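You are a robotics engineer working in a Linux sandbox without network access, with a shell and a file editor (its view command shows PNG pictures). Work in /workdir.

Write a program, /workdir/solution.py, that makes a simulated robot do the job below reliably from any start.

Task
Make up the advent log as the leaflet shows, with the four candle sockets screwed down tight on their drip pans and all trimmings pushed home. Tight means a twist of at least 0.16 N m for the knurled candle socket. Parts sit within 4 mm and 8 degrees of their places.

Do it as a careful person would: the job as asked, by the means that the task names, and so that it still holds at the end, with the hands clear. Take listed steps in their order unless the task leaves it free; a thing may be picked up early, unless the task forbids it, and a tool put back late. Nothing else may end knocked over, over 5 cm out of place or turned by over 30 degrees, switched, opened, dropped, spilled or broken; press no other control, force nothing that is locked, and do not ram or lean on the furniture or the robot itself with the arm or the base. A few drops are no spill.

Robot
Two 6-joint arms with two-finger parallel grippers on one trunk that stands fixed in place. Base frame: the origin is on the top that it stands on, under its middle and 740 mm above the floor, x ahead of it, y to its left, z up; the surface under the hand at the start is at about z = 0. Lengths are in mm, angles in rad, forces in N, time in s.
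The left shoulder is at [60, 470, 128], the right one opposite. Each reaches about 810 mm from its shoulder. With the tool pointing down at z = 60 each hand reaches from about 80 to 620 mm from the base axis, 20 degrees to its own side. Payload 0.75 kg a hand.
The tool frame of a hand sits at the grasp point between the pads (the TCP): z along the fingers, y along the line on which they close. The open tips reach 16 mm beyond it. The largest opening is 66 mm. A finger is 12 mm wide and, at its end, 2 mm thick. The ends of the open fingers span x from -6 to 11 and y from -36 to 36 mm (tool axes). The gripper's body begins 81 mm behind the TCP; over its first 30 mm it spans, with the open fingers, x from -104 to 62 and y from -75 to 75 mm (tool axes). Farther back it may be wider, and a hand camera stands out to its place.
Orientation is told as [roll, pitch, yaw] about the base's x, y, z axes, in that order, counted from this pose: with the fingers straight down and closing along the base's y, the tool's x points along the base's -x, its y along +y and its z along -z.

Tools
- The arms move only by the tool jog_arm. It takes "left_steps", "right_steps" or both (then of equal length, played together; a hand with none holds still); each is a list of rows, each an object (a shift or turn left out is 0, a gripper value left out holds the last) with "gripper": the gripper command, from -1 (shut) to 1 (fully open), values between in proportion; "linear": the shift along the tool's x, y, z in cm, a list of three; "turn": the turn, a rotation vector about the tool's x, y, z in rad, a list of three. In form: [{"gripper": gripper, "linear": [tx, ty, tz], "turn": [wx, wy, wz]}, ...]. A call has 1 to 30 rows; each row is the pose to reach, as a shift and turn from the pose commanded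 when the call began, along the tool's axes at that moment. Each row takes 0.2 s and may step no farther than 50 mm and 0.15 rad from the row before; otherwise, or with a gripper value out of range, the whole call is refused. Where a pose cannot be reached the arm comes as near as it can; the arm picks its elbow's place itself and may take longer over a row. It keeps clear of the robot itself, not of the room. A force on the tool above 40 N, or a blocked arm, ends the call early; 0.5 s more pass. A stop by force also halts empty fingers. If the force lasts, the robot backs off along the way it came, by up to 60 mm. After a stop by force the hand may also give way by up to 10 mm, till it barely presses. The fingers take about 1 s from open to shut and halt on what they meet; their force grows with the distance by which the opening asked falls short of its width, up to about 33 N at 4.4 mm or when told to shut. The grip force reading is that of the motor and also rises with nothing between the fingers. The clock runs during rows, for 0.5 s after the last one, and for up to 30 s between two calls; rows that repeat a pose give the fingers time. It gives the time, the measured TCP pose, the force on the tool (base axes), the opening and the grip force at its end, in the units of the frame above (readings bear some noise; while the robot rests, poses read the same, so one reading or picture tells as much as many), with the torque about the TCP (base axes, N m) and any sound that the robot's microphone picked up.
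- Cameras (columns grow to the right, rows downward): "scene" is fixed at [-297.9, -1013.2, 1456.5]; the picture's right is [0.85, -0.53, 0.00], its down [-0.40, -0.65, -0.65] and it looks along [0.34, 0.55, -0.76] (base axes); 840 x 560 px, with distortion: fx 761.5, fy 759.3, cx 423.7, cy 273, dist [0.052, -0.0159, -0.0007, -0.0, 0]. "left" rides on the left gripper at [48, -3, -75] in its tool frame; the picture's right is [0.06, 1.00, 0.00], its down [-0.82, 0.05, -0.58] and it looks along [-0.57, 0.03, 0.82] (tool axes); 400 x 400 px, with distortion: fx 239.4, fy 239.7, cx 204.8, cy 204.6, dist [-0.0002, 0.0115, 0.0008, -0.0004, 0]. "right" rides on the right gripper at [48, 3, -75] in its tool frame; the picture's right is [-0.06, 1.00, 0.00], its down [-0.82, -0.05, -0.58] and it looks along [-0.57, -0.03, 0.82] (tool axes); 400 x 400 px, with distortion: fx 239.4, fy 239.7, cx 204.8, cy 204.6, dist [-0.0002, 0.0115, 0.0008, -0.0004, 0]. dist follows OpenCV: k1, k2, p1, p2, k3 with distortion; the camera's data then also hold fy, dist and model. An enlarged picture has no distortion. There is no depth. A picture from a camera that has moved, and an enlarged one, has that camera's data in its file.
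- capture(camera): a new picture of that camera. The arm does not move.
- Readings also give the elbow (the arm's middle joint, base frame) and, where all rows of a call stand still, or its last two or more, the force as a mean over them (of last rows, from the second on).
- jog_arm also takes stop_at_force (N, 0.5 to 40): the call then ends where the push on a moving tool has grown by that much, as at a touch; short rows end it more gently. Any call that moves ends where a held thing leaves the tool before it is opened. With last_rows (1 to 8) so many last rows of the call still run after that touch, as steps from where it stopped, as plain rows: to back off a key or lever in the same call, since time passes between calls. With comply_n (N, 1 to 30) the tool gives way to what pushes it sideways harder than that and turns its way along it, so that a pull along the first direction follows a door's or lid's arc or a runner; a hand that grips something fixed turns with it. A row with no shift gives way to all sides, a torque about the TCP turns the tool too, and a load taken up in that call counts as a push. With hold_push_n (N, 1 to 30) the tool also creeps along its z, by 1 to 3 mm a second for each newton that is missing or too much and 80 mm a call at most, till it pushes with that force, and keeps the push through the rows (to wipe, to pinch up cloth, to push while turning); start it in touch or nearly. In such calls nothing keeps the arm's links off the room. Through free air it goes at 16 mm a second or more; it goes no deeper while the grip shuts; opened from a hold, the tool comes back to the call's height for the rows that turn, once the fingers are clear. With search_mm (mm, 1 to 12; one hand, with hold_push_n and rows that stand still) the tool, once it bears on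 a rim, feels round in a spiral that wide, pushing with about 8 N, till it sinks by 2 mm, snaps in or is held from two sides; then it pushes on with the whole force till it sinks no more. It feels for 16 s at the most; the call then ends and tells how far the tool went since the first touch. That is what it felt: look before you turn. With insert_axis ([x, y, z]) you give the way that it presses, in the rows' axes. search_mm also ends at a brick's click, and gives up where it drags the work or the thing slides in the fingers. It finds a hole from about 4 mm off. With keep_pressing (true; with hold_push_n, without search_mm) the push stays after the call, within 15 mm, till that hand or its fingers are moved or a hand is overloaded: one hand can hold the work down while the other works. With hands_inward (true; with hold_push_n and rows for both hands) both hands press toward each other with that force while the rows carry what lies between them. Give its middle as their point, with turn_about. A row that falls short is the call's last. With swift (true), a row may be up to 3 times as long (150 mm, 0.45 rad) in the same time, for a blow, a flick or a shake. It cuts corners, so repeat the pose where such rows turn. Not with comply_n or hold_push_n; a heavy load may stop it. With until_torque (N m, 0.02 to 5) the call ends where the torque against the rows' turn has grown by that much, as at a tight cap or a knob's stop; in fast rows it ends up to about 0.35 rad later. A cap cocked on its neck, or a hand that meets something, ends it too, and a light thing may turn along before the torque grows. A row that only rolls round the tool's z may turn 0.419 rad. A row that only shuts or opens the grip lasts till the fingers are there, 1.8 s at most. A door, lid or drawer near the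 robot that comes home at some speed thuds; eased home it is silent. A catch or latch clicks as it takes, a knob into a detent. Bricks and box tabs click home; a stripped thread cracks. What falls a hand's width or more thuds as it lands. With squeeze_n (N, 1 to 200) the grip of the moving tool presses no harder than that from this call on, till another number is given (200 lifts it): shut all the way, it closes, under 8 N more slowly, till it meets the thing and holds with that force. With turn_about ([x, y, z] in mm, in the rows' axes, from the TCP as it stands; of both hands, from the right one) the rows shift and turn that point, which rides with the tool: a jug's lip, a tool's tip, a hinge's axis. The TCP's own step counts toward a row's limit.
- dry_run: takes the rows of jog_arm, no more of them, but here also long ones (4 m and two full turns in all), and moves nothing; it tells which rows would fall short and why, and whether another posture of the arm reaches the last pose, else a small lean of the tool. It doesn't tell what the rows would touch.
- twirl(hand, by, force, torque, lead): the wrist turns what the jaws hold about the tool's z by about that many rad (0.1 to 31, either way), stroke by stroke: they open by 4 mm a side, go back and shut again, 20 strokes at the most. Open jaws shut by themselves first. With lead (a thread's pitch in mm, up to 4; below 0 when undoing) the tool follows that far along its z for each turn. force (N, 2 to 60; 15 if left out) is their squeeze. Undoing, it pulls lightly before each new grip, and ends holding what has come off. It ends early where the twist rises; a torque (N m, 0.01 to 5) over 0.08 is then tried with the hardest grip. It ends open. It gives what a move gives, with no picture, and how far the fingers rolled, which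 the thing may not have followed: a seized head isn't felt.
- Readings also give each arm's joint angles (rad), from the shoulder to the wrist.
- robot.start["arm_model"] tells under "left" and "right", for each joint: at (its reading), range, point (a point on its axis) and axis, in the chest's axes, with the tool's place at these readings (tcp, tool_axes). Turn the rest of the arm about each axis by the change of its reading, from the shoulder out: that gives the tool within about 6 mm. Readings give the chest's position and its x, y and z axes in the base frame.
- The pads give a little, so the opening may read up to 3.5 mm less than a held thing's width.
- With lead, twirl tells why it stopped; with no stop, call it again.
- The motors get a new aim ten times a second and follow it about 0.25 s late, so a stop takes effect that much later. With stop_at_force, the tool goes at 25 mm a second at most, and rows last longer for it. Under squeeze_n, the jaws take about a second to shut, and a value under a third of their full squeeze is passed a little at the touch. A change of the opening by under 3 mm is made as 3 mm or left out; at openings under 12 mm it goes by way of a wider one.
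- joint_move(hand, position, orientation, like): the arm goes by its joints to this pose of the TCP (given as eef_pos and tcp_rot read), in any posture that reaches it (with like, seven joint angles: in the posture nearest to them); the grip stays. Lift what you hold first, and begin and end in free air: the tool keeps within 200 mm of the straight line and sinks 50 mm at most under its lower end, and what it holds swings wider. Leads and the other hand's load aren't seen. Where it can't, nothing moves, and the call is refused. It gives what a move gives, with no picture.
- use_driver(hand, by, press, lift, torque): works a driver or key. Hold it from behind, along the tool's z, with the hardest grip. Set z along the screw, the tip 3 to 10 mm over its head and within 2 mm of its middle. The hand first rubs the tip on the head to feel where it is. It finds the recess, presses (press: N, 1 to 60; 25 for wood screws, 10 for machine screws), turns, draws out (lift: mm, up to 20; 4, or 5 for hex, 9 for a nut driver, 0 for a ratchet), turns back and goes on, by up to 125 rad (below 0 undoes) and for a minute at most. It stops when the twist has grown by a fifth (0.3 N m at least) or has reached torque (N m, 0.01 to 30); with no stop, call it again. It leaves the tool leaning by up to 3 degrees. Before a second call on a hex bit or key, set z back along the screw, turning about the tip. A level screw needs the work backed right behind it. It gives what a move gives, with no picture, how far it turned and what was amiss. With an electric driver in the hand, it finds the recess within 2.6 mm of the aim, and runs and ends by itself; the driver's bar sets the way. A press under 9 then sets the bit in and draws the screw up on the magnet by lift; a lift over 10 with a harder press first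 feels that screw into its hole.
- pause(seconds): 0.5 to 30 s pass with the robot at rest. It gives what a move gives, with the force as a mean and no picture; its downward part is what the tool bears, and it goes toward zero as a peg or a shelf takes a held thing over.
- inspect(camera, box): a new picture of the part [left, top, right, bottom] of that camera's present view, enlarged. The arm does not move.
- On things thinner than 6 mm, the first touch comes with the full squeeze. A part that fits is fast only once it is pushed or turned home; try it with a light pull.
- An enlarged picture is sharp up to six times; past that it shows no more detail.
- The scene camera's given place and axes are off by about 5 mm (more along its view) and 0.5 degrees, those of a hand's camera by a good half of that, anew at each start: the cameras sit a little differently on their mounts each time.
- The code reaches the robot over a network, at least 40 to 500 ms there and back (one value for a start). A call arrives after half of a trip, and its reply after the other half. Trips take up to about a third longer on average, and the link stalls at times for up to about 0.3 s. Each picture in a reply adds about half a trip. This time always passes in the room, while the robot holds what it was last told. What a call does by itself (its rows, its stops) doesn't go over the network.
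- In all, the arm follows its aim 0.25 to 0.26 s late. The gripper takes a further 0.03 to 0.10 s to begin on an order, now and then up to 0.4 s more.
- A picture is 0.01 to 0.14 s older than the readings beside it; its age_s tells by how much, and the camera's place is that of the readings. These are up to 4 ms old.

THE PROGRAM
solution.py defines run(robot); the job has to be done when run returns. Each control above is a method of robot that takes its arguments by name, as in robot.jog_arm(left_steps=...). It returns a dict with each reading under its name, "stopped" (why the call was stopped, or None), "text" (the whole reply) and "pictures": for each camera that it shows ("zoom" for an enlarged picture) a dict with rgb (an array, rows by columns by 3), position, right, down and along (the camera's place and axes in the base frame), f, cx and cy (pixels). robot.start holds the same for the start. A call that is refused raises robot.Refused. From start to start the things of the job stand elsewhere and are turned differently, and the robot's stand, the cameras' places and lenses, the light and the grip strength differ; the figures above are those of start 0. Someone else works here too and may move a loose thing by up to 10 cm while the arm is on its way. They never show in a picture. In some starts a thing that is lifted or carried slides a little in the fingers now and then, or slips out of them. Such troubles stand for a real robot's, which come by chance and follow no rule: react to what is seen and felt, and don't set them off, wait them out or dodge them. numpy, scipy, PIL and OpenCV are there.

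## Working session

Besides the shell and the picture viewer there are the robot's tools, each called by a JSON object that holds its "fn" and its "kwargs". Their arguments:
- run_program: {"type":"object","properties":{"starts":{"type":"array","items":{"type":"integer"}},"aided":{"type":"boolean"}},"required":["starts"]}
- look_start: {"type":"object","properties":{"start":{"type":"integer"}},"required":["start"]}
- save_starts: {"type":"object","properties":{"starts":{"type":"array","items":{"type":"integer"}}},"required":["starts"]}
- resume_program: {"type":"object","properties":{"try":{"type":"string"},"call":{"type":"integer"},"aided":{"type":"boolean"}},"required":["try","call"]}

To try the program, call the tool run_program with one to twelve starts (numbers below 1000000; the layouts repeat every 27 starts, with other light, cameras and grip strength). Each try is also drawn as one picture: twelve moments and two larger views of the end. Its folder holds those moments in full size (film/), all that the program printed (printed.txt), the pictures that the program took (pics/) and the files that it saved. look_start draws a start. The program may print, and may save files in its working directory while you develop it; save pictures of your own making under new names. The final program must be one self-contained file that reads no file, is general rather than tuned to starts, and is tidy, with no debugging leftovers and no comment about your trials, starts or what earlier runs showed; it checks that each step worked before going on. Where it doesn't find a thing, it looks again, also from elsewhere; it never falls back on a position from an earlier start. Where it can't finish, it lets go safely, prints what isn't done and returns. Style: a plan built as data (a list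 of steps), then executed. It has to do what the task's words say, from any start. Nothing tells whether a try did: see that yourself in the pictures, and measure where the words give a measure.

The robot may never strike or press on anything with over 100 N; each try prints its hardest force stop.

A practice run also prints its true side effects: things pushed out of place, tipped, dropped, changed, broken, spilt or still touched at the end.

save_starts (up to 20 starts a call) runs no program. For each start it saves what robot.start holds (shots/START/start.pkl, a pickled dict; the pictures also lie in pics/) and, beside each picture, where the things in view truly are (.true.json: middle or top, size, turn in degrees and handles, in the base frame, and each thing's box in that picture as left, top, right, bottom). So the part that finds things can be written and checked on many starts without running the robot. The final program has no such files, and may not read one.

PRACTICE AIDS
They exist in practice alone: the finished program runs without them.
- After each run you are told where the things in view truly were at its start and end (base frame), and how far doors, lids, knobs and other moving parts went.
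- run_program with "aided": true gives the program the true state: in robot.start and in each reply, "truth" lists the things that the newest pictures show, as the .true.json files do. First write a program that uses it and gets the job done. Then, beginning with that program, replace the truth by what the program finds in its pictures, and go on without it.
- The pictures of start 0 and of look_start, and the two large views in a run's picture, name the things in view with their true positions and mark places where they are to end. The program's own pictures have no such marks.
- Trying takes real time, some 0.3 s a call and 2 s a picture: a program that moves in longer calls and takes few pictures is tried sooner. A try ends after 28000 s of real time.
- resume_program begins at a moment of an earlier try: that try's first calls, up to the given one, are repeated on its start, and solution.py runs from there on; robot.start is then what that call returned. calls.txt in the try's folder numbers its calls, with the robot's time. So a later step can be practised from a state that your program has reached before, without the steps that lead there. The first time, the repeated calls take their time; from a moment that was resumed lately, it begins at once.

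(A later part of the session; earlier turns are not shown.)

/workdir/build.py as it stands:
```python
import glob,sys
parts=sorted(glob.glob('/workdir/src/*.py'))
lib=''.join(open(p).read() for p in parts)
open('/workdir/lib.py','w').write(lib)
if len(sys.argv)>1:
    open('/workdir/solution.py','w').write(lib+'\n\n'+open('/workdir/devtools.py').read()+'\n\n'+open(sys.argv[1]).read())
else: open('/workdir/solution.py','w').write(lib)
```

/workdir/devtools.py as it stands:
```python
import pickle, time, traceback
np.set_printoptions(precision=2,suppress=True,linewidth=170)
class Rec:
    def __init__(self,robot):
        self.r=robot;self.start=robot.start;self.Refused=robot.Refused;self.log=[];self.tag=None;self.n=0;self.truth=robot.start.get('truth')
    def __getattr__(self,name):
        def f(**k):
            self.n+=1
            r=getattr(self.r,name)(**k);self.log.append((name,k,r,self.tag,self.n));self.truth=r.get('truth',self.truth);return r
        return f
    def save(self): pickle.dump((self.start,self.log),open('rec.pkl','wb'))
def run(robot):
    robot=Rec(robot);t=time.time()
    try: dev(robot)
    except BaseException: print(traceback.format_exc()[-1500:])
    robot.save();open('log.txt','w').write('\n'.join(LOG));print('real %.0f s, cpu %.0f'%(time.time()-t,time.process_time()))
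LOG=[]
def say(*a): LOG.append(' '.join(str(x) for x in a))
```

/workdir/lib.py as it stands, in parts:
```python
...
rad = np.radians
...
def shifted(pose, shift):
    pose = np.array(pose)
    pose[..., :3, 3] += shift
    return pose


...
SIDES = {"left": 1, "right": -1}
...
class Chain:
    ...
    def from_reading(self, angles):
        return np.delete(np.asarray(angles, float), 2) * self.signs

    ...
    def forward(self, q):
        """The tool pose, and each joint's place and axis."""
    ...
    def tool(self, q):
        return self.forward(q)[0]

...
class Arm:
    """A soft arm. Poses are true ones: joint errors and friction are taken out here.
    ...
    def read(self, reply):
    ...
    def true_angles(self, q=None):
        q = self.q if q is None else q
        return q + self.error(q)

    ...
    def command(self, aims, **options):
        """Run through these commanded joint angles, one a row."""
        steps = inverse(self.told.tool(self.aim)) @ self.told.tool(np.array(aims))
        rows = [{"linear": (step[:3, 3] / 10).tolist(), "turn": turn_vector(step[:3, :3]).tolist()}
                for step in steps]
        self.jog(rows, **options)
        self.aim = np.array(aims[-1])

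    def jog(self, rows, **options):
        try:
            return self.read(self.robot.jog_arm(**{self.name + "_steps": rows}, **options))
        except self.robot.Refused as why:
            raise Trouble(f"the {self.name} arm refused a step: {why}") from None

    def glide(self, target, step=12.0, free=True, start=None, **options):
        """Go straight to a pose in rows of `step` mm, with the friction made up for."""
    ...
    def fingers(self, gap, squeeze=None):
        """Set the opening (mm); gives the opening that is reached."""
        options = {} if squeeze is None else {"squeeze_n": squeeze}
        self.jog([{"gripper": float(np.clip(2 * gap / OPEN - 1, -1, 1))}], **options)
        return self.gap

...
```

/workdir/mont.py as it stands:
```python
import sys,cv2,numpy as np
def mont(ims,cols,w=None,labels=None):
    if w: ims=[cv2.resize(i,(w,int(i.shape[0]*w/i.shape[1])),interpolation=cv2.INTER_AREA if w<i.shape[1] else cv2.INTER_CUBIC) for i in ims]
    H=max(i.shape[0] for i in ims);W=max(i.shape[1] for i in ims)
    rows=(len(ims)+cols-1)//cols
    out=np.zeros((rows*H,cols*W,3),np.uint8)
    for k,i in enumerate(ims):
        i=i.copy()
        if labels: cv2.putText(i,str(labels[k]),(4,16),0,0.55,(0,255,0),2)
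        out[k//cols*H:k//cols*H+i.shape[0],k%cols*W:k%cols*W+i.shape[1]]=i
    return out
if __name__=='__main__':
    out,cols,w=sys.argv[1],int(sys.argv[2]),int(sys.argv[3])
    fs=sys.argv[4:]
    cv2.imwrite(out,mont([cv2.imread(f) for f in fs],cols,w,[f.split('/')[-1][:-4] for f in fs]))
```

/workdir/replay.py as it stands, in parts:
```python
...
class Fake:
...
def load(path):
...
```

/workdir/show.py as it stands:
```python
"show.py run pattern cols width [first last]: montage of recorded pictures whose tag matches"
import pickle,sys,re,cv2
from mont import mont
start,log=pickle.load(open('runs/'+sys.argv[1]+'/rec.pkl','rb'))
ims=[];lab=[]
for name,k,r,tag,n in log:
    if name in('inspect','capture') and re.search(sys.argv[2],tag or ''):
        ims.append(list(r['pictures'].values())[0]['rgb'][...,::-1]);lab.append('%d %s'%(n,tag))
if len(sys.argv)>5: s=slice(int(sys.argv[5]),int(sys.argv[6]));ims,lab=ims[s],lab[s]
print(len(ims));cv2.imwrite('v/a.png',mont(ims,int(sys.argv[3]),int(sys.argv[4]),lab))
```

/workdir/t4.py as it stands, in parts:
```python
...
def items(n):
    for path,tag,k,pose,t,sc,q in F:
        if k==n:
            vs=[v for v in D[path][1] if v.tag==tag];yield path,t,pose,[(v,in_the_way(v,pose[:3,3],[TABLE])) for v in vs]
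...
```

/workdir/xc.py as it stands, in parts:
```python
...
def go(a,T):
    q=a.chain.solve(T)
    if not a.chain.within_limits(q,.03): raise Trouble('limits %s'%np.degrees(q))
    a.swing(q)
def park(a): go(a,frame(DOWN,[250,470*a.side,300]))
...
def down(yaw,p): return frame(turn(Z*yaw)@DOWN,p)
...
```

```bash
cd /workdir; cat x2b.py | cut -c1-260; cut -c1-330 runs/008_start9/log.txt | head -48
```

```text
def dev(robot):
    L,R,c=setup(robot);T0=robot.start['truth'];top=c.log[2,3]
    pans=sorted([t for t in T0 if 'pan' in t['name'] and t['tilt']<3],key=lambda t:t['centre'][0])
    for t,sy,search in ((pans[0],150,0),(pans[1],50,1)):
      try:
        a=L;p=np.array(t['centre']);g=np.array([p[0],p[1],t['foot_top_z'][0]+2+16])
        go(a,down(0,g+Z*120));a.glide(down(0,g+Z*30));robot.tag='pan pre';a.look(p,45);a.glide(down(0,g),6);tell(a,'at pan %s'%g)
        a.fingers(0,15);tell(a,'shut');inhand=inverse(a.pose)@frame(position=[p[0],p[1],t['foot_top_z'][0]]);inhand[1,3]=0
        a.glide(down(0,g+Z*100));tell(a,'lifted');robot.tag='pan held';a.look(apply(a.pose,[0,0,10]),40)
        s=apply(c.log,[0,sy,0]);W=lambda h:frame(position=s+Z*h)@inverse(inhand)
        go(a,W(100));a.glide(W(40));robot.tag='pan over';a.look(s+Z*20,45);a.glide(W(18),5);tell(a,'over %s'%W(18)[:3,3]);a.look(s+Z*15,35)
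        if search: a.jog([{}]*10,hold_push_n=5,search_mm=4)
        else: a.jog([{}]*10,hold_push_n=3)
        a.resync();tell(a,'pushed');robot.tag='pan pushed';a.look(s+Z*5,35)
        a.fingers(66);tell(a,'open');a.glide(shifted(a.pose,Z*100));robot.tag='pan done';a.look(s,45);scene(robot,s,'pan done')
      except Trouble as e: say('TROUBLE',e);a.fingers(66);a.glide(shifted(a.pose,Z*100))
    park(L)
    H={'bauble':43,'cone':42,'tree':50,'poins':38,'star':66};holes=[(-50,-178),(50,-100),(-50,-100)]
    ts=[t for t in T0 if 'pick' in t['name'] or 'tree' in t['name']]
    ts=[t for t in ts if t['tilt']<3 and 'star' not in t['name']][:3]
    for t,hl,search in zip(ts,holes,(1,0,1)):
      try:
        a=R;p=np.array(t['centre']);h=[v for k,v in H.items() if k in t['name']][0];foot=np.array([p[0],p[1],t['foot_top_z'][0]]);g=foot+Z*h
        say(t)
        go(a,down(0,g+Z*120));a.glide(down(0,g+Z*50));robot.tag='trim pre';a.look(p,45);a.glide(down(0,g),8);tell(a,'at %s'%g)
        a.fingers(0,20);tell(a,'shut');inhand=inverse(a.pose)@frame(position=foot);inhand[1,3]=0
        a.glide(down(0,g+Z*25),4,free=False);tell(a,'pulled');a.glide(down(0,g+Z*120));tell(a,'lifted');robot.tag='trim held';a.look(apply(a.pose,[0,0,10]),45)
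        s=apply(c.log,[*hl,0]);W=lambda h:frame(position=s+Z*h)@inverse(inhand)
        go(a,W(100));a.glide(W(30));a.glide(W(4),5);tell(a,'over %s'%W(4)[:3,3]);robot.tag='trim over';a.look(s+Z*15,45);scene(robot,s,'trim over')
        if search: a.jog([{}]*10,hold_push_n=15,search_mm=4)
        else: a.jog([{}]*20,hold_push_n=8);tell(a,'pushed8');a.jog([{}]*15,hold_push_n=20)
        a.resync();tell(a,'pushed');robot.tag='trim pushed';a.look(s+Z*15,45)
        a.fingers(66);tell(a,'open');a.glide(shifted(a.pose,Z*120));robot.tag='trim done';a.look(s+Z*20,45);scene(robot,s,'trim done')
      except Trouble as e: say('TROUBLE',e);a.fingers(66);a.glide(shifted(a.pose,Z*100))
    park(R)
left [7, 6, 7, 6, 5, 6, 5, 3, 3] [-0.01  0.27  0.11  1.75  1.63 -1.69] [ 1.66 -0.07  1.88]
right [8, 8, 8, 6, 5, 5, 6, 3, 4] [ 0.62  0.19 -0.35 -1.04 -0.22  0.36] [ 3.39  3.31 -3.8 ]
log [375.58  12.39  36.99] 0.44178848355410894 rms 1.4458411822532677
at pan [262. 289.  36.] | tcp [262.06 288.72  34.8 ] F [ 0.9 -1.4  4. ] gap 66.0 grip 0.1 t 66.6 None 
shut | tcp [262.17 289.44  34.14] F [0.7 0.  5.8] gap 53.0 grip 12.4 t 68.3 None 
lifted | tcp [260.2  289.26 135.66] F [ 0.4  0.9 -5.3] gap 53.0 grip 13.1 t 70.9 None 
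over [374.6  162.38  71.13] | tcp [375.58 162.31  70.06] F [ 2.5 -2.   3.9] gap 53.0 grip 12.5 t 76.3 None 
pushed | tcp [376.09 161.45  63.1 ] F [0. 0. 5.] gap 53.0 grip 12.8 t 79.0 None 
open | tcp [375.83 161.53  63.2 ] F [-2.7  1.4 -0.2] gap 66.0 grip 0.1 t 80.9 None 
at pan [364. 267.  36.] | tcp [362.94 268.52  36.03] F [ 1.4 -1.5  4.3] gap 66.0 grip 0.1 t 89.3 None 
shut | tcp [361.93 268.63  34.24] F [-1.5  1.5  3.6] gap 53.0 grip 13.0 t 90.9 None 
lifted | tcp [364.81 267.38 138.34] F [-0.3 -0.2 -5.7] gap 53.0 grip 13.5 t 93.5 None 
over [373.12  62.34  71.23] | tcp [373.67  62.78  70.71] F [ 1.6 -2.7  3.7] gap 53.0 grip 13.2 t 99.2 None 
pushed | tcp [371.96  61.29  56.9 ] F [ 1.6 -3.   2.2] gap 51.0 grip 15.6 t 102.2 stopped in row 10 (left hand): it sank and bears again, or is held from two sides; the commanded pose is now the measured one the left tool went since the first touch: [-1.4, -0.6, -6.3] stopped in row 10 (left hand): it sank and bears again, or is
open | tcp [372.42  61.68  56.89] F [ 3.2 -2.8  0.8] gap 66.0 grip 0.1 t 103.2 None 
{'name': 'mini fir tree', 'centre': [398.0, -275.0, 54.0], 'size': [33.0, 33.0, 96.0], 'yaw': -90.0, 'tilt': 0, 'foot_top_z': [6.0, 102.0]}
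at [ 398. -275.   56.] | tcp [ 399.34 -275.2    56.68] F [1.5 1.7 3.3] gap 66.0 grip 0.2 t 113.8 None 
shut | tcp [ 398.82 -275.4    54.43] F [0.6 0.3 4.5] gap 32.0 grip 17.8 t 116.0 None 
pulled | tcp [ 398.97 -275.17   81.46] F [-0.7 -1.  -5.8] gap 32.0 grip 18.1 t 118.2 None 
lifted | tcp [ 397.59 -272.74  177.53] F [ 0.  -1.2 -6.3] gap 32.0 grip 17.1 t 120.5 None 
over [ 327.77 -165.96   89.43] | tcp [ 327.93 -164.74   86.81] F [1.8 1.5 4.9] gap 32.0 grip 17.2 t 125.7 None 
pushed | tcp [ 328.18 -168.03   64.11] F [-1.9 -1.6 -0.1] gap 31.8 grip 17.4 t 138.4 stopped in row 10 (right hand): it sank and bears again, or is held from two sides; the commanded pose is now the measured one the right tool went since the first touch: [-0.1, -3.0, -20.2] stopped in row 10 (right hand): it sank and bears again
open | tcp [ 328.62 -167.88   64.38] F [-0.7 -1.5  0.2] gap 65.8 grip 0.0 t 139.7 None 
{'name': 'pine cone pick', 'centre': [330.0, -275.0, 40.0], 'size': [37.0, 37.0, 68.0], 'yaw': -90.0, 'tilt': 0, 'foot_top_z': [6.0, 74.0]}
at [ 330. -275.   48.] | tcp [ 330.45 -275.29   48.74] F [1.3 1.1 3.3] gap 65.8 grip 0.0 t 148.5 None 
shut | tcp [ 330.05 -276.06   46.98] F [1.1 1.2 5.9] gap 35.0 grip 19.4 t 150.5 None 
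pulled | tcp [ 329.93 -274.99   74.03] F [-1.5  0.1 -6.1] gap 35.0 grip 19.1 t 152.7 None 
lifted | tcp [ 330.08 -275.58  169.07] F [ 0.1  0.  -5.1] gap 35.0 grip 19.8 t 155.1 None 
over [426.39 -87.07  81.97] | tcp [425.83 -88.45  80.8 ] F [2.  0.9 2.9] gap 35.0 grip 18.9 t 161.2 None 
pushed8 | tcp [426.4  -88.13  56.28] F [ 4.3  3.6 13.8] gap 34.8 grip 18.5 t 166.0 None 
pushed | tcp [426.23 -88.25  55.89] F [-1.  -2.7 21.9] gap 34.8 grip 18.2 t 169.6 None 
open | tcp [426.23 -88.3   55.89] F [1.1 2.  0.2] gap 65.8 grip 0.0 t 172.1 None 
{'name': 'pine cone pick', 'centre': [604.0, -255.0, 34.0], 'size': [37.0, 37.0, 68.0], 'yaw': 94.0, 'tilt': 0, 'foot_top_z': [0.0, 68.0]}
TROUBLE limits [21.56   nan   nan   nan   nan   nan]
```

```bash
cd /workdir; cat > k1.py <<'E'
from replay import *
for path in ('runs/009_start0','runs/009_start10','runs/009_start19'):
  start,log=pickle.load(open(path+'/rec.pkl','rb'))
  for n in SIDES:
    a=Arm(Fake(start),n);D=[]
    for name,k,r,tag,_ in log:
        if name=='joint_move' and k['hand']==n:
            a.read(r);aim=a.chain.from_reading(k['like']);T,P,A=a.told.forward(a.q)
            tau=np.sum(np.cross(A,T[:3,3]-P)*a.force,1)/1000+A@a.torque
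            D.append((aim-a.q,tau,a.told.load(a.q)))
    D=np.array(D);o=''
    for j in range(6):
        M=np.c_[D[:,0,j],D[:,2,j]*(j in(1,2,4)),np.ones(len(D))];c=np.linalg.lstsq(M,D[:,1,j],rcond=None)[0];o+=' | K%.1f g%.2f c%.2f r%.2f'%(*c,(M@c-D[:,1,j]).std())
    print(n[0],len(D),o)
E
python3 k1.py
```

```text
l 50  | K-19.6 g0.00 c-0.09 r0.45 | K-6.8 g0.13 c-0.33 r0.79 | K-264.1 g-1.18 c2.50 r1.12 | K5.5 g0.00 c0.06 r0.30 | K-4.3 g0.43 c-0.07 r1.45 | K-3.2 g0.00 c-0.00 r0.03
r 46  | K-12.5 g0.00 c-0.01 r0.71 | K-8.9 g0.08 c-0.11 r0.97 | K-235.1 g-0.44 c0.14 r1.11 | K-10.2 g0.00 c0.04 r0.34 | K-18.4 g3.91 c-0.06 r1.55 | K-3.0 g0.00 c0.01 r0.03
l 51  | K9.0 g0.00 c-0.05 r0.51 | K-12.9 g-0.00 c0.09 r0.71 | K-249.4 g-1.02 c1.85 r0.92 | K-6.9 g0.00 c0.06 r0.28 | K-75.4 g0.89 c0.09 r1.45 | K-3.3 g0.00 c0.00 r0.03
r 44  | K-17.4 g0.00 c0.07 r0.51 | K-5.6 g0.08 c-0.09 r0.97 | K-257.4 g-0.36 c-0.32 r1.20 | K2.6 g0.00 c-0.01 r0.22 | K36.3 g4.70 c-0.02 r1.54 | K-4.0 g0.00 c0.01 r0.03
l 45  | K-2.0 g0.00 c-0.04 r0.51 | K-11.4 g0.09 c-0.24 r0.77 | K-277.1 g-1.37 c2.89 r1.12 | K-1.5 g0.00 c0.04 r0.24 | K-15.3 g2.74 c-0.09 r1.43 | K-1.5 g0.00 c-0.00 r0.03
r 41  | K-42.0 g0.00 c0.08 r0.53 | K-5.3 g0.13 c-0.43 r1.02 | K-274.2 g-0.15 c-0.83 r1.10 | K8.9 g0.00 c-0.01 r0.30 | K25.6 g5.76 c-0.30 r1.66 | K-2.0 g0.00 c0.00 r0.03
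```

```bash
cd /workdir; cat > x4.py <<'E'
def dev(robot):
    a=Arm(robot,'right');b=Arm(robot,'left');park(b);D=[]
    def note(tag): D.append((tag,a.aim.copy(),a.q.copy(),a.force.copy(),a.torque.copy(),a.reply['time_s'],np.array(a.reply['right_joint angles']),np.array(a.reply['right_eef_pos'])))
    for P,yaw in (((328,-90,110),.9),((400,110,110),1.)):
        T=down(yaw,P);go(a,shifted(T,Z*60));note('above');a.glide(T);note('glide')
        for k in range(4): a.read(robot.pause(seconds=.5+k));note('pause')
        for k in range(3): a.jog([{}]*2);note('still')
        base=a.aim.copy()
        for k in range(6):
            a.command([base+rad([.6,-1.5,-.5,.6,.6,0])*f for f in (.5,1,1,.7,.4,.2,0,0)]);note('canon')
        for j in (0,1,2):
            for s in (-1,1):
                for k in range(10):
                    a.command([a.aim+rad(.07 if j==0 else .2)*s*np.eye(6)[j]]);note('step%d'%j)
    a.fingers(0)
    for P,yaw in (((345,-40,75),.9),((410,90,75),1.),((345,-140,75),-.6)):
        T=down(yaw,P);go(a,shifted(T,Z*60));a.glide(T);note('free')
        a.glide(shifted(T,-Z*28),4,free=False,start=T);note('touch');q=a.true_angles();tool,places,axes=a.chain.forward(q)
        tau=np.cross(axes,tool[:3,3]-places)@-Z/1000;base=a.aim.copy()
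        for F in (4,8,12,16,20):
            a.command([base+tau*F/np.array([100,160,240,60,30,3])]*2);note('press%d'%F)
        a.command([base]*3);note('relax');a.glide(shifted(T,Z*60),free=False)
    pickle.dump(D,open('d.pkl','wb'))
E
cat xc.py x4.py > /tmp/x.py; python3 build.py /tmp/x.py
```

```text
(no output)
```

{"fn": "run_program", "kwargs": {"starts": [0], "aided": true}}

```text
start 0: the program ran to its end; ended at 100 s after 76 calls; force stops 0; side effects: none; picture: runs/010_start0/film.png
truly, at the start (base frame, mm): brass drip pan middle [262.0, 289.0, 24.0], turned -90.0 degrees; red advent candle middle [262.0, 413.0, 56.0], turned -90.0 degrees; brass drip pan middle [436.0, 289.0, 24.0], turned 145.0 degrees; red advent candle middle [330.0, 413.0, 56.0], turned -90.0 degrees; brass drip pan middle [190.0, 285.0, 6.0], turned 167.0 degrees; red advent candle middle [398.0, 413.0, 56.0], turned -90.0 degrees; brass drip pan middle [550.0, 419.0, 6.0], turned 27.0 degrees; red advent candle middle [466.0, 413.0, 56.0], turned -90.0 degrees; mini fir tree middle [519.0, -251.0, 14.0], turned -26.0 degrees; mini fir tree middle [700.0, -202.0, 14.0], turned 65.0 degrees; gold star pick middle [581.0, -388.0, 7.0], turned -132.0 degrees; pine cone pick middle [330.0, -275.0, 40.0], turned -90.0 degrees; pine cone pick middle [398.0, -355.0, 40.0], turned -90.0 degrees; pink bauble pick middle [244.0, -8.0, 11.0], turned -9.0 degrees; pink bauble pick middle [419.0, -219.0, 11.0], turned -104.0 degrees; poinsettia pick middle [205.0, -366.0, 25.0], turned -99.0 degrees
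truly, at the end (base frame, mm): brass drip pan middle [262.0, 289.0, 24.0], turned -90.0 degrees; red advent candle middle [262.0, 413.0, 56.0], turned -90.0 degrees; brass drip pan middle [436.0, 289.0, 24.0], turned 145.0 degrees; red advent candle middle [330.0, 413.0, 56.0], turned -90.0 degrees; brass drip pan middle [190.0, 285.0, 6.0], turned 167.0 degrees; red advent candle middle [398.0, 413.0, 56.0], turned -90.0 degrees; brass drip pan middle [550.0, 419.0, 6.0], turned 27.0 degrees; red advent candle middle [466.0, 413.0, 56.0], turned -90.0 degrees; mini fir tree middle [519.0, -251.0, 14.0], turned -26.0 degrees; mini fir tree middle [700.0, -202.0, 14.0], turned 65.0 degrees; gold star pick middle [581.0, -388.0, 7.0], turned -132.0 degrees; pine cone pick middle [330.0, -275.0, 40.0], turned -90.0 degrees; pine cone pick middle [398.0, -355.0, 40.0], turned -90.0 degrees; pink bauble pick middle [244.0, -8.0, 11.0], turned -9.0 degrees; pink bauble pick middle [419.0, -219.0, 11.0], turned -104.0 degrees; poinsettia pick middle [205.0, -366.0, 25.0], turned -99.0 degrees
Traceback (most recent call last):
  File "solution.py", line 1339, in run
    try: dev(robot)
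         ~~~^^^^^^^
  File "solution.py", line 1390, in dev
    T=down(yaw,P);go(a,shifted(T,Z*60));note('above');a.glide(T);note('glide')
                  ~~^^^^^^^^^^^^^^^^^^^
  File "solution.py", line 1349, in go
    if not a.chain.within_limits(q,.03): raise Trouble('limits %s'%np.degrees(q))
                                         ^^^^^^^^^^^^^^^^^^^^^^^^^^^^^^^^^^^^^^^^
<run_path>.Trouble: limits [59.62   nan   nan   nan   nan   nan]

real 71 s, cpu 1
```

```bash
cd /workdir; sed -i 's/((400,110,110),1.)/((420,-110,110),1.)/; s/((410,90,75),1.)/((410,-70,75),1.)/' x4.py; cat xc.py x4.py > /tmp/x.py; python3 build.py /tmp/x.py
```

```text
(no output)
```

{"fn": "run_program", "kwargs": {"starts": [0], "aided": true}}

```text
start 0: the program ran to its end; ended at 213 s after 162 calls; force stops 1, the hardest at 43 N; side effects: none; picture: runs/011_start0/film.png
truly, at the start (base frame, mm): brass drip pan middle [262.0, 289.0, 24.0], turned -90.0 degrees; red advent candle middle [262.0, 413.0, 56.0], turned -90.0 degrees; brass drip pan middle [436.0, 289.0, 24.0], turned 145.0 degrees; red advent candle middle [330.0, 413.0, 56.0], turned -90.0 degrees; brass drip pan middle [190.0, 285.0, 6.0], turned 167.0 degrees; red advent candle middle [398.0, 413.0, 56.0], turned -90.0 degrees; brass drip pan middle [550.0, 419.0, 6.0], turned 27.0 degrees; red advent candle middle [466.0, 413.0, 56.0], turned -90.0 degrees; mini fir tree middle [519.0, -251.0, 14.0], turned -26.0 degrees; mini fir tree middle [700.0, -202.0, 14.0], turned 65.0 degrees; gold star pick middle [581.0, -388.0, 7.0], turned -132.0 degrees; pine cone pick middle [330.0, -275.0, 40.0], turned -90.0 degrees; pine cone pick middle [398.0, -355.0, 40.0], turned -90.0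 degrees; pink bauble pick middle [244.0, -8.0, 11.0], turned -9.0 degrees; pink bauble pick middle [419.0, -219.0, 11.0], turned -104.0 degrees; poinsettia pick middle [205.0, -366.0, 25.0], turned -99.0 degrees
truly, at the end (base frame, mm): brass drip pan middle [262.0, 289.0, 24.0], turned -90.0 degrees; red advent candle middle [262.0, 413.0, 56.0], turned -90.0 degrees; brass drip pan middle [436.0, 289.0, 24.0], turned 145.0 degrees; red advent candle middle [330.0, 413.0, 56.0], turned -90.0 degrees; brass drip pan middle [190.0, 285.0, 6.0], turned 167.0 degrees; red advent candle middle [398.0, 413.0, 56.0], turned -90.0 degrees; brass drip pan middle [550.0, 419.0, 6.0], turned 27.0 degrees; red advent candle middle [466.0, 413.0, 56.0], turned -90.0 degrees; mini fir tree middle [519.0, -251.0, 14.0], turned -26.0 degrees; mini fir tree middle [700.0, -202.0, 14.0], turned 65.0 degrees; gold star pick middle [581.0, -388.0, 7.0], turned -132.0 degrees; pine cone pick middle [330.0, -275.0, 40.0], turned -90.0 degrees; pine cone pick middle [398.0, -355.0, 40.0], turned -90.0 degrees; pink bauble pick middle [244.0, -8.0, 11.0], turned -9.0 degrees; pink bauble pick middle [419.0, -219.0, 11.0], turned -104.0 degrees; poinsettia pick middle [205.0, -366.0, 25.0], turned -99.0 degrees
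Traceback (most recent call last):
  File "solution.py", line 1339, in run
    try: dev(robot)
         ~~~^^^^^^^
  File "solution.py", line 1407, in dev
    a.command([base]*3);note('relax');a.glide(shifted(T,Z*60),free=False)
                                      ~~~~~~~^^^^^^^^^^^^^^^^^^^^^^^^^^^^
  File "solution.py", line 423, in glide
    self.command(aims + aims[-1:], **options)
    ~~~~~~~~~~~~^^^^^^^^^^^^^^^^^^^^^^^^^^^^^
  File "solution.py", line 398, in command
    self.jog(rows, **options)
    ~~~~~~~~^^^^^^^^^^^^^^^^^
  File "solution.py", line 405, in jog
    raise Trouble(f"the {self.name} arm refused a step: {why}") from None
<run_path>.Trouble: the right arm refused a step: row 1 steps farther than a row can; nothing moved

real 149 s, cpu 1
```

```bash
cd /workdir; cat >> replay.py <<'E'
class Tape:
    "feeds recorded replies back, in order"
    class Refused(Exception): pass
    def __init__(s,path): s.start,s.log=pickle.load(open(path+'/rec.pkl','rb'));s.i=0;s.tag=None;s.truth=s.start.get('truth')
    def __getattr__(s,name):
        def f(**k):
            e=s.log[s.i];s.i+=1;assert e[0]==name,(e[0],name,s.i);s.truth=e[2].get('truth',s.truth);return e[2]
        return f
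E
cat > k2.py <<'E'
from replay import *
src=open('xc.py').read()+open('x4.py').read().replace('D=[]','global D;D=[]');exec(src)
try: dev(Tape('runs/011_start0'))
except Exception as e: print(repr(e))
pickle.dump(D,open('d.pkl','wb'))
last=None
for tag,aim,q,F,T,t,raw,pos in D[:76]:
    if tag.startswith('step'):
        j=int(tag[-1])
        if tag!=last: print('\n',tag,end=' ')
        print('%.2f/%.2f'%(np.degrees(aim[j]),np.degrees(q[j])),end=' ')
    else: print(tag,t,np.degrees(q),np.degrees(aim-q),pos,F)
    last=tag
print()
for tag,aim,q,F,T,t,raw,pos in D[148:]: print(tag,np.degrees(aim-q),pos,F,T)
E
python3 k2.py
```

```text
IndexError('list index out of range')
above 3.8 [54.78 21.69 71.13  0.11 87.18  3.19] [-0.17 -2.65  0.41 -0.1  -0.49 -0.17] [328.2 -89.2 170.2] [ 7.9 11.4  2.9]
glide 6.0 [54.61 23.16 80.54 -0.   76.25  2.95] [ 0.01 -0.08 -0.2  -0.11 -0.13  0.07] [329.  -91.4 109.6] [0.7 2.2 3.9]
pause 7.3 [54.59 23.31 80.5   0.   76.2   2.94] [ 0.02 -0.23 -0.16 -0.11 -0.08  0.08] [329.3 -91.3 108.6] [-0.9  0.9  3.4]
pause 9.7 [54.6  23.33 80.58  0.   76.22  2.95] [ 0.02 -0.25 -0.24 -0.11 -0.1   0.07] [329.  -91.5 108.1] [0.2 0.  3.2]
pause 13.1 [54.52 23.39 80.66  0.06 76.19  2.92] [ 0.1  -0.31 -0.32 -0.17 -0.08  0.1 ] [329.1 -92.  107.1] [-1.  -0.7  2.5]
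pause 17.4 [54.53 23.45 80.74  0.07 76.08  2.99] [ 0.09 -0.37 -0.4  -0.18  0.04  0.03] [328.8 -92.2 106.2] [-1.6 -1.1  2. ]
still 18.7 [54.52 23.45 80.76  0.07 76.06  2.98] [ 0.09 -0.37 -0.42 -0.18  0.06  0.04] [328.8 -92.3 106. ] [-0.8 -0.6  1.8]
still 19.9 [54.52 23.45 80.77  0.07 76.04  2.98] [ 0.09 -0.37 -0.43 -0.18  0.07  0.04] [328.8 -92.3 105.8] [-1.6 -2.   2.8]
still 21.1 [54.52 23.45 80.85  0.07 76.03  2.98] [ 0.1  -0.37 -0.51 -0.18  0.09  0.04] [328.8 -92.4 105.7] [-1.8 -1.7  1.8]
canon 23.6 [54.78 23.48 80.63  0.12 76.07  3.02] [-0.16 -0.4  -0.29 -0.23  0.05 -0.01] [327.5 -90.3 106.5] [-0.2  2.3  2.9]
canon 26.0 [54.8  23.47 80.46 -0.2  76.06  3.15] [-0.19 -0.39 -0.12  0.09  0.06 -0.13] [328.5 -90.3 107.3] [-1.6 -1.9  1.7]
canon 28.5 [54.7  23.5  80.61  0.12 75.98  2.94] [-0.08 -0.42 -0.27 -0.23  0.13  0.08] [328.4 -90.5 106.4] [-2.8 -2.4  0.6]
canon 30.9 [54.8  23.52 80.49  0.12 76.2   2.99] [-0.18 -0.44 -0.15 -0.23 -0.08  0.03] [327.4 -89.9 106.7] [0.5 2.7 2.4]
canon 33.4 [54.72 23.5  80.52  0.12 76.21  3.05] [-0.1  -0.42 -0.18 -0.24 -0.1  -0.03] [327.8 -90.7 106.7] [-0.1  1.2  2.1]
canon 35.9 [54.69 23.48 80.52 -0.17 76.16  3.01] [-0.08 -0.4  -0.18  0.06 -0.04  0.01] [329.2 -91.2 107.1] [-1.1 -2.3  0.3]

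 step0 54.55/54.69 54.48/54.69 54.41/54.59 54.34/54.48 54.27/54.41 54.20/54.39 54.13/54.33 54.06/54.23 53.99/54.19 53.92/54.12 53.99/54.12 54.06/54.11 54.13/54.10 54.20/54.11 54.27/54.12 54.34/54.21 54.41/54.30 54.48/54.31 54.55/54.38 54.62/54.49 
 step1 22.88/23.77 22.68/23.78 22.48/23.76 22.28/23.75 22.08/23.76 21.88/23.77 21.68/23.73 21.48/23.72 21.28/23.69 21.08/23.58 21.28/23.50 21.48/23.48 21.68/23.47 21.88/23.40 22.08/23.40 22.28/23.41 22.48/23.41 22.68/23.40 22.88/23.40 23.08/23.43 
 step2 80.14/80.49 79.94/80.45 79.74/79.92 79.54/79.96 79.34/79.96 79.14/79.92 78.94/79.75 78.74/79.63 78.54/79.23 78.34/78.90 78.54/78.93 78.74/78.93 78.94/79.15 79.14/79.42 79.34/79.73 79.54/79.74 79.74/79.78 79.94/79.95 80.14/80.21 80.34/80.38 above 101.6 [ 45.08  32.31  53.97  -0.08  93.93 -11.96] [-0.15 -0.45 -0.56  0.17 -0.06 -0.38] [ 419.8 -109.6  169.4] [-10.2 -10.4  -5.2]

step2 [ 0.04 -0.82  0.08  0.14 -0.07 -0.04] [ 421.6 -109.2  106.2] [-1.9 -1.6 -0.6] [ 0.09 -0.16  0.02]
step2 [ 0.03 -0.83  0.11  0.16 -0.12 -0.05] [ 421.2 -109.7  105.2] [4.  3.8 3.1] [-0.13  0.07  0.  ]
free [ 0.15 -0.3   0.07 -0.1  -0.43  0.25] [344.3 -40.2  74.9] [2.2 1.2 3.6] [-0.18  0.12  0.02]
touch [ 0.15 -0.06  0.94 -0.09 -1.46  0.25] [345.  -39.2  53.5] [-0.5  0.  14.9] [-0.45  0.3   0.01]
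press4 [ 0.14  0.96  0.77 -0.08 -0.92  0.23] [344.9 -39.2  53.5] [ 2.3  3.6 21.2] [-0.47  0.27 -0.02]
press8 [ 0.06  1.83  0.81  0.08 -0.7   0.13] [344.9 -39.3  53.5] [ 0.5  0.3 25.6] [-0.3   0.17  0.  ]
press12 [-0.03  2.56  1.03  0.22 -0.64  0.07] [344.8 -39.3  53.4] [ 0.1  0.5 30.5] [-0.46  0.24  0.  ]
press16 [-0.03  3.32  1.26  0.23 -0.6   0.07] [344.8 -39.3  53.4] [ 0.9  2.3 38.2] [-0.64  0.12 -0.03]
press20 [ 0.17  4.09  1.57  0.28 -0.63  0.1 ] [346.2 -40.1  53.7] [1.8 2.4 0.7] [-0.18  0.03  0.05]
relax [ 0.07  2.66  0.66  0.22 -0.42  0.04] [348.6 -34.9  76.9] [ 1.3  0.6 -4.2] [-0.11  0.01  0.03]
```

```bash
cd /workdir; python3 - <<'E'
from replay import *
start,log=pickle.load(open('runs/009_start0/rec.pkl','rb'))
for n in('inspect','joint_move'):
    e=[e for e in log if e[0]==n][3];print(n,list(e[2].keys()))
print([ (k,v) for k,v in [e for e in log if e[0]=='inspect'][3][2]['pictures']['zoom'].items() if k!='rgb'])
start,log=pickle.load(open('runs/011_start0/rec.pkl','rb'))
e=[e for e in log if e[0]=='jog_arm'][3];print(list(e[2].keys()))
for e in log[-4:]: print(e[2]['stopped'],e[2]['text'][-300:] if e[2]['stopped'] else '')
E
python3 show.py 008_start9 'pan|trim' 6 270
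```

```text
inspect ['stopped', 'text', '1.01 times; it has an f, cx and cy of its own', 'truth', 'pictures']
joint_move ['stopped', 'text', 'time_s', 'left_eef_pos', 'left_tcp_rot', 'left_wrist_force', 'left_ft_torque', 'left_finger_gap', 'left_gripper_force', 'left_joint angles', 'left_elbow', 'right_eef_pos', 'right_tcp_rot', 'right_wrist_force', 'right_ft_torque', 'right_finger_gap', 'right_gripper_force', 'right_joint angles', 'right_elbow', 'chest position', 'chest axes', 'truth', 'pictures']
[('position', array([259. ,  48. , 295.8])), ('right', array([-0.03,  1.  , -0.05])), ('down', array([0.74, 0.05, 0.67])), ('along', array([ 0.67, -0.02, -0.74])), ('f', 240.7), ('cx', 204.3), ('cy', 204.8), ('age_s', 0.1)]
['stopped', 'text', 'time_s', 'left_eef_pos', 'left_tcp_rot', 'left_wrist_force', 'left_mean force', 'left_ft_torque', 'left_finger_gap', 'left_gripper_force', 'left_joint angles', 'left_elbow', 'right_eef_pos', 'right_tcp_rot', 'right_wrist_force', 'right_mean force', 'right_ft_torque', 'right_finger_gap', 'right_gripper_force', 'right_joint angles', 'right_elbow', "right joints allow a turn about the tool's z of", 'chest position', 'chest axes', 'truth', 'pictures']
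None 
None 
stopped in row 2 (right hand): the force on the tool passed its limit at 43 N (the readings are from after the stop); the commanded pose is now the measured one 42]
chest position: [0.2, -0.0, 127.9]
chest axes: [[1.0, 0.0, 0.0], [0.0, 1.0, 0.0], [0.0, 0.0, 1.0]]
stops so far: 1, the hardest at 43 N
stopped in row 2 (right hand): the force on the tool passed its limit at 43 N (the readings are from after the stop); the commanded pose is now the measured one
None 
28
```

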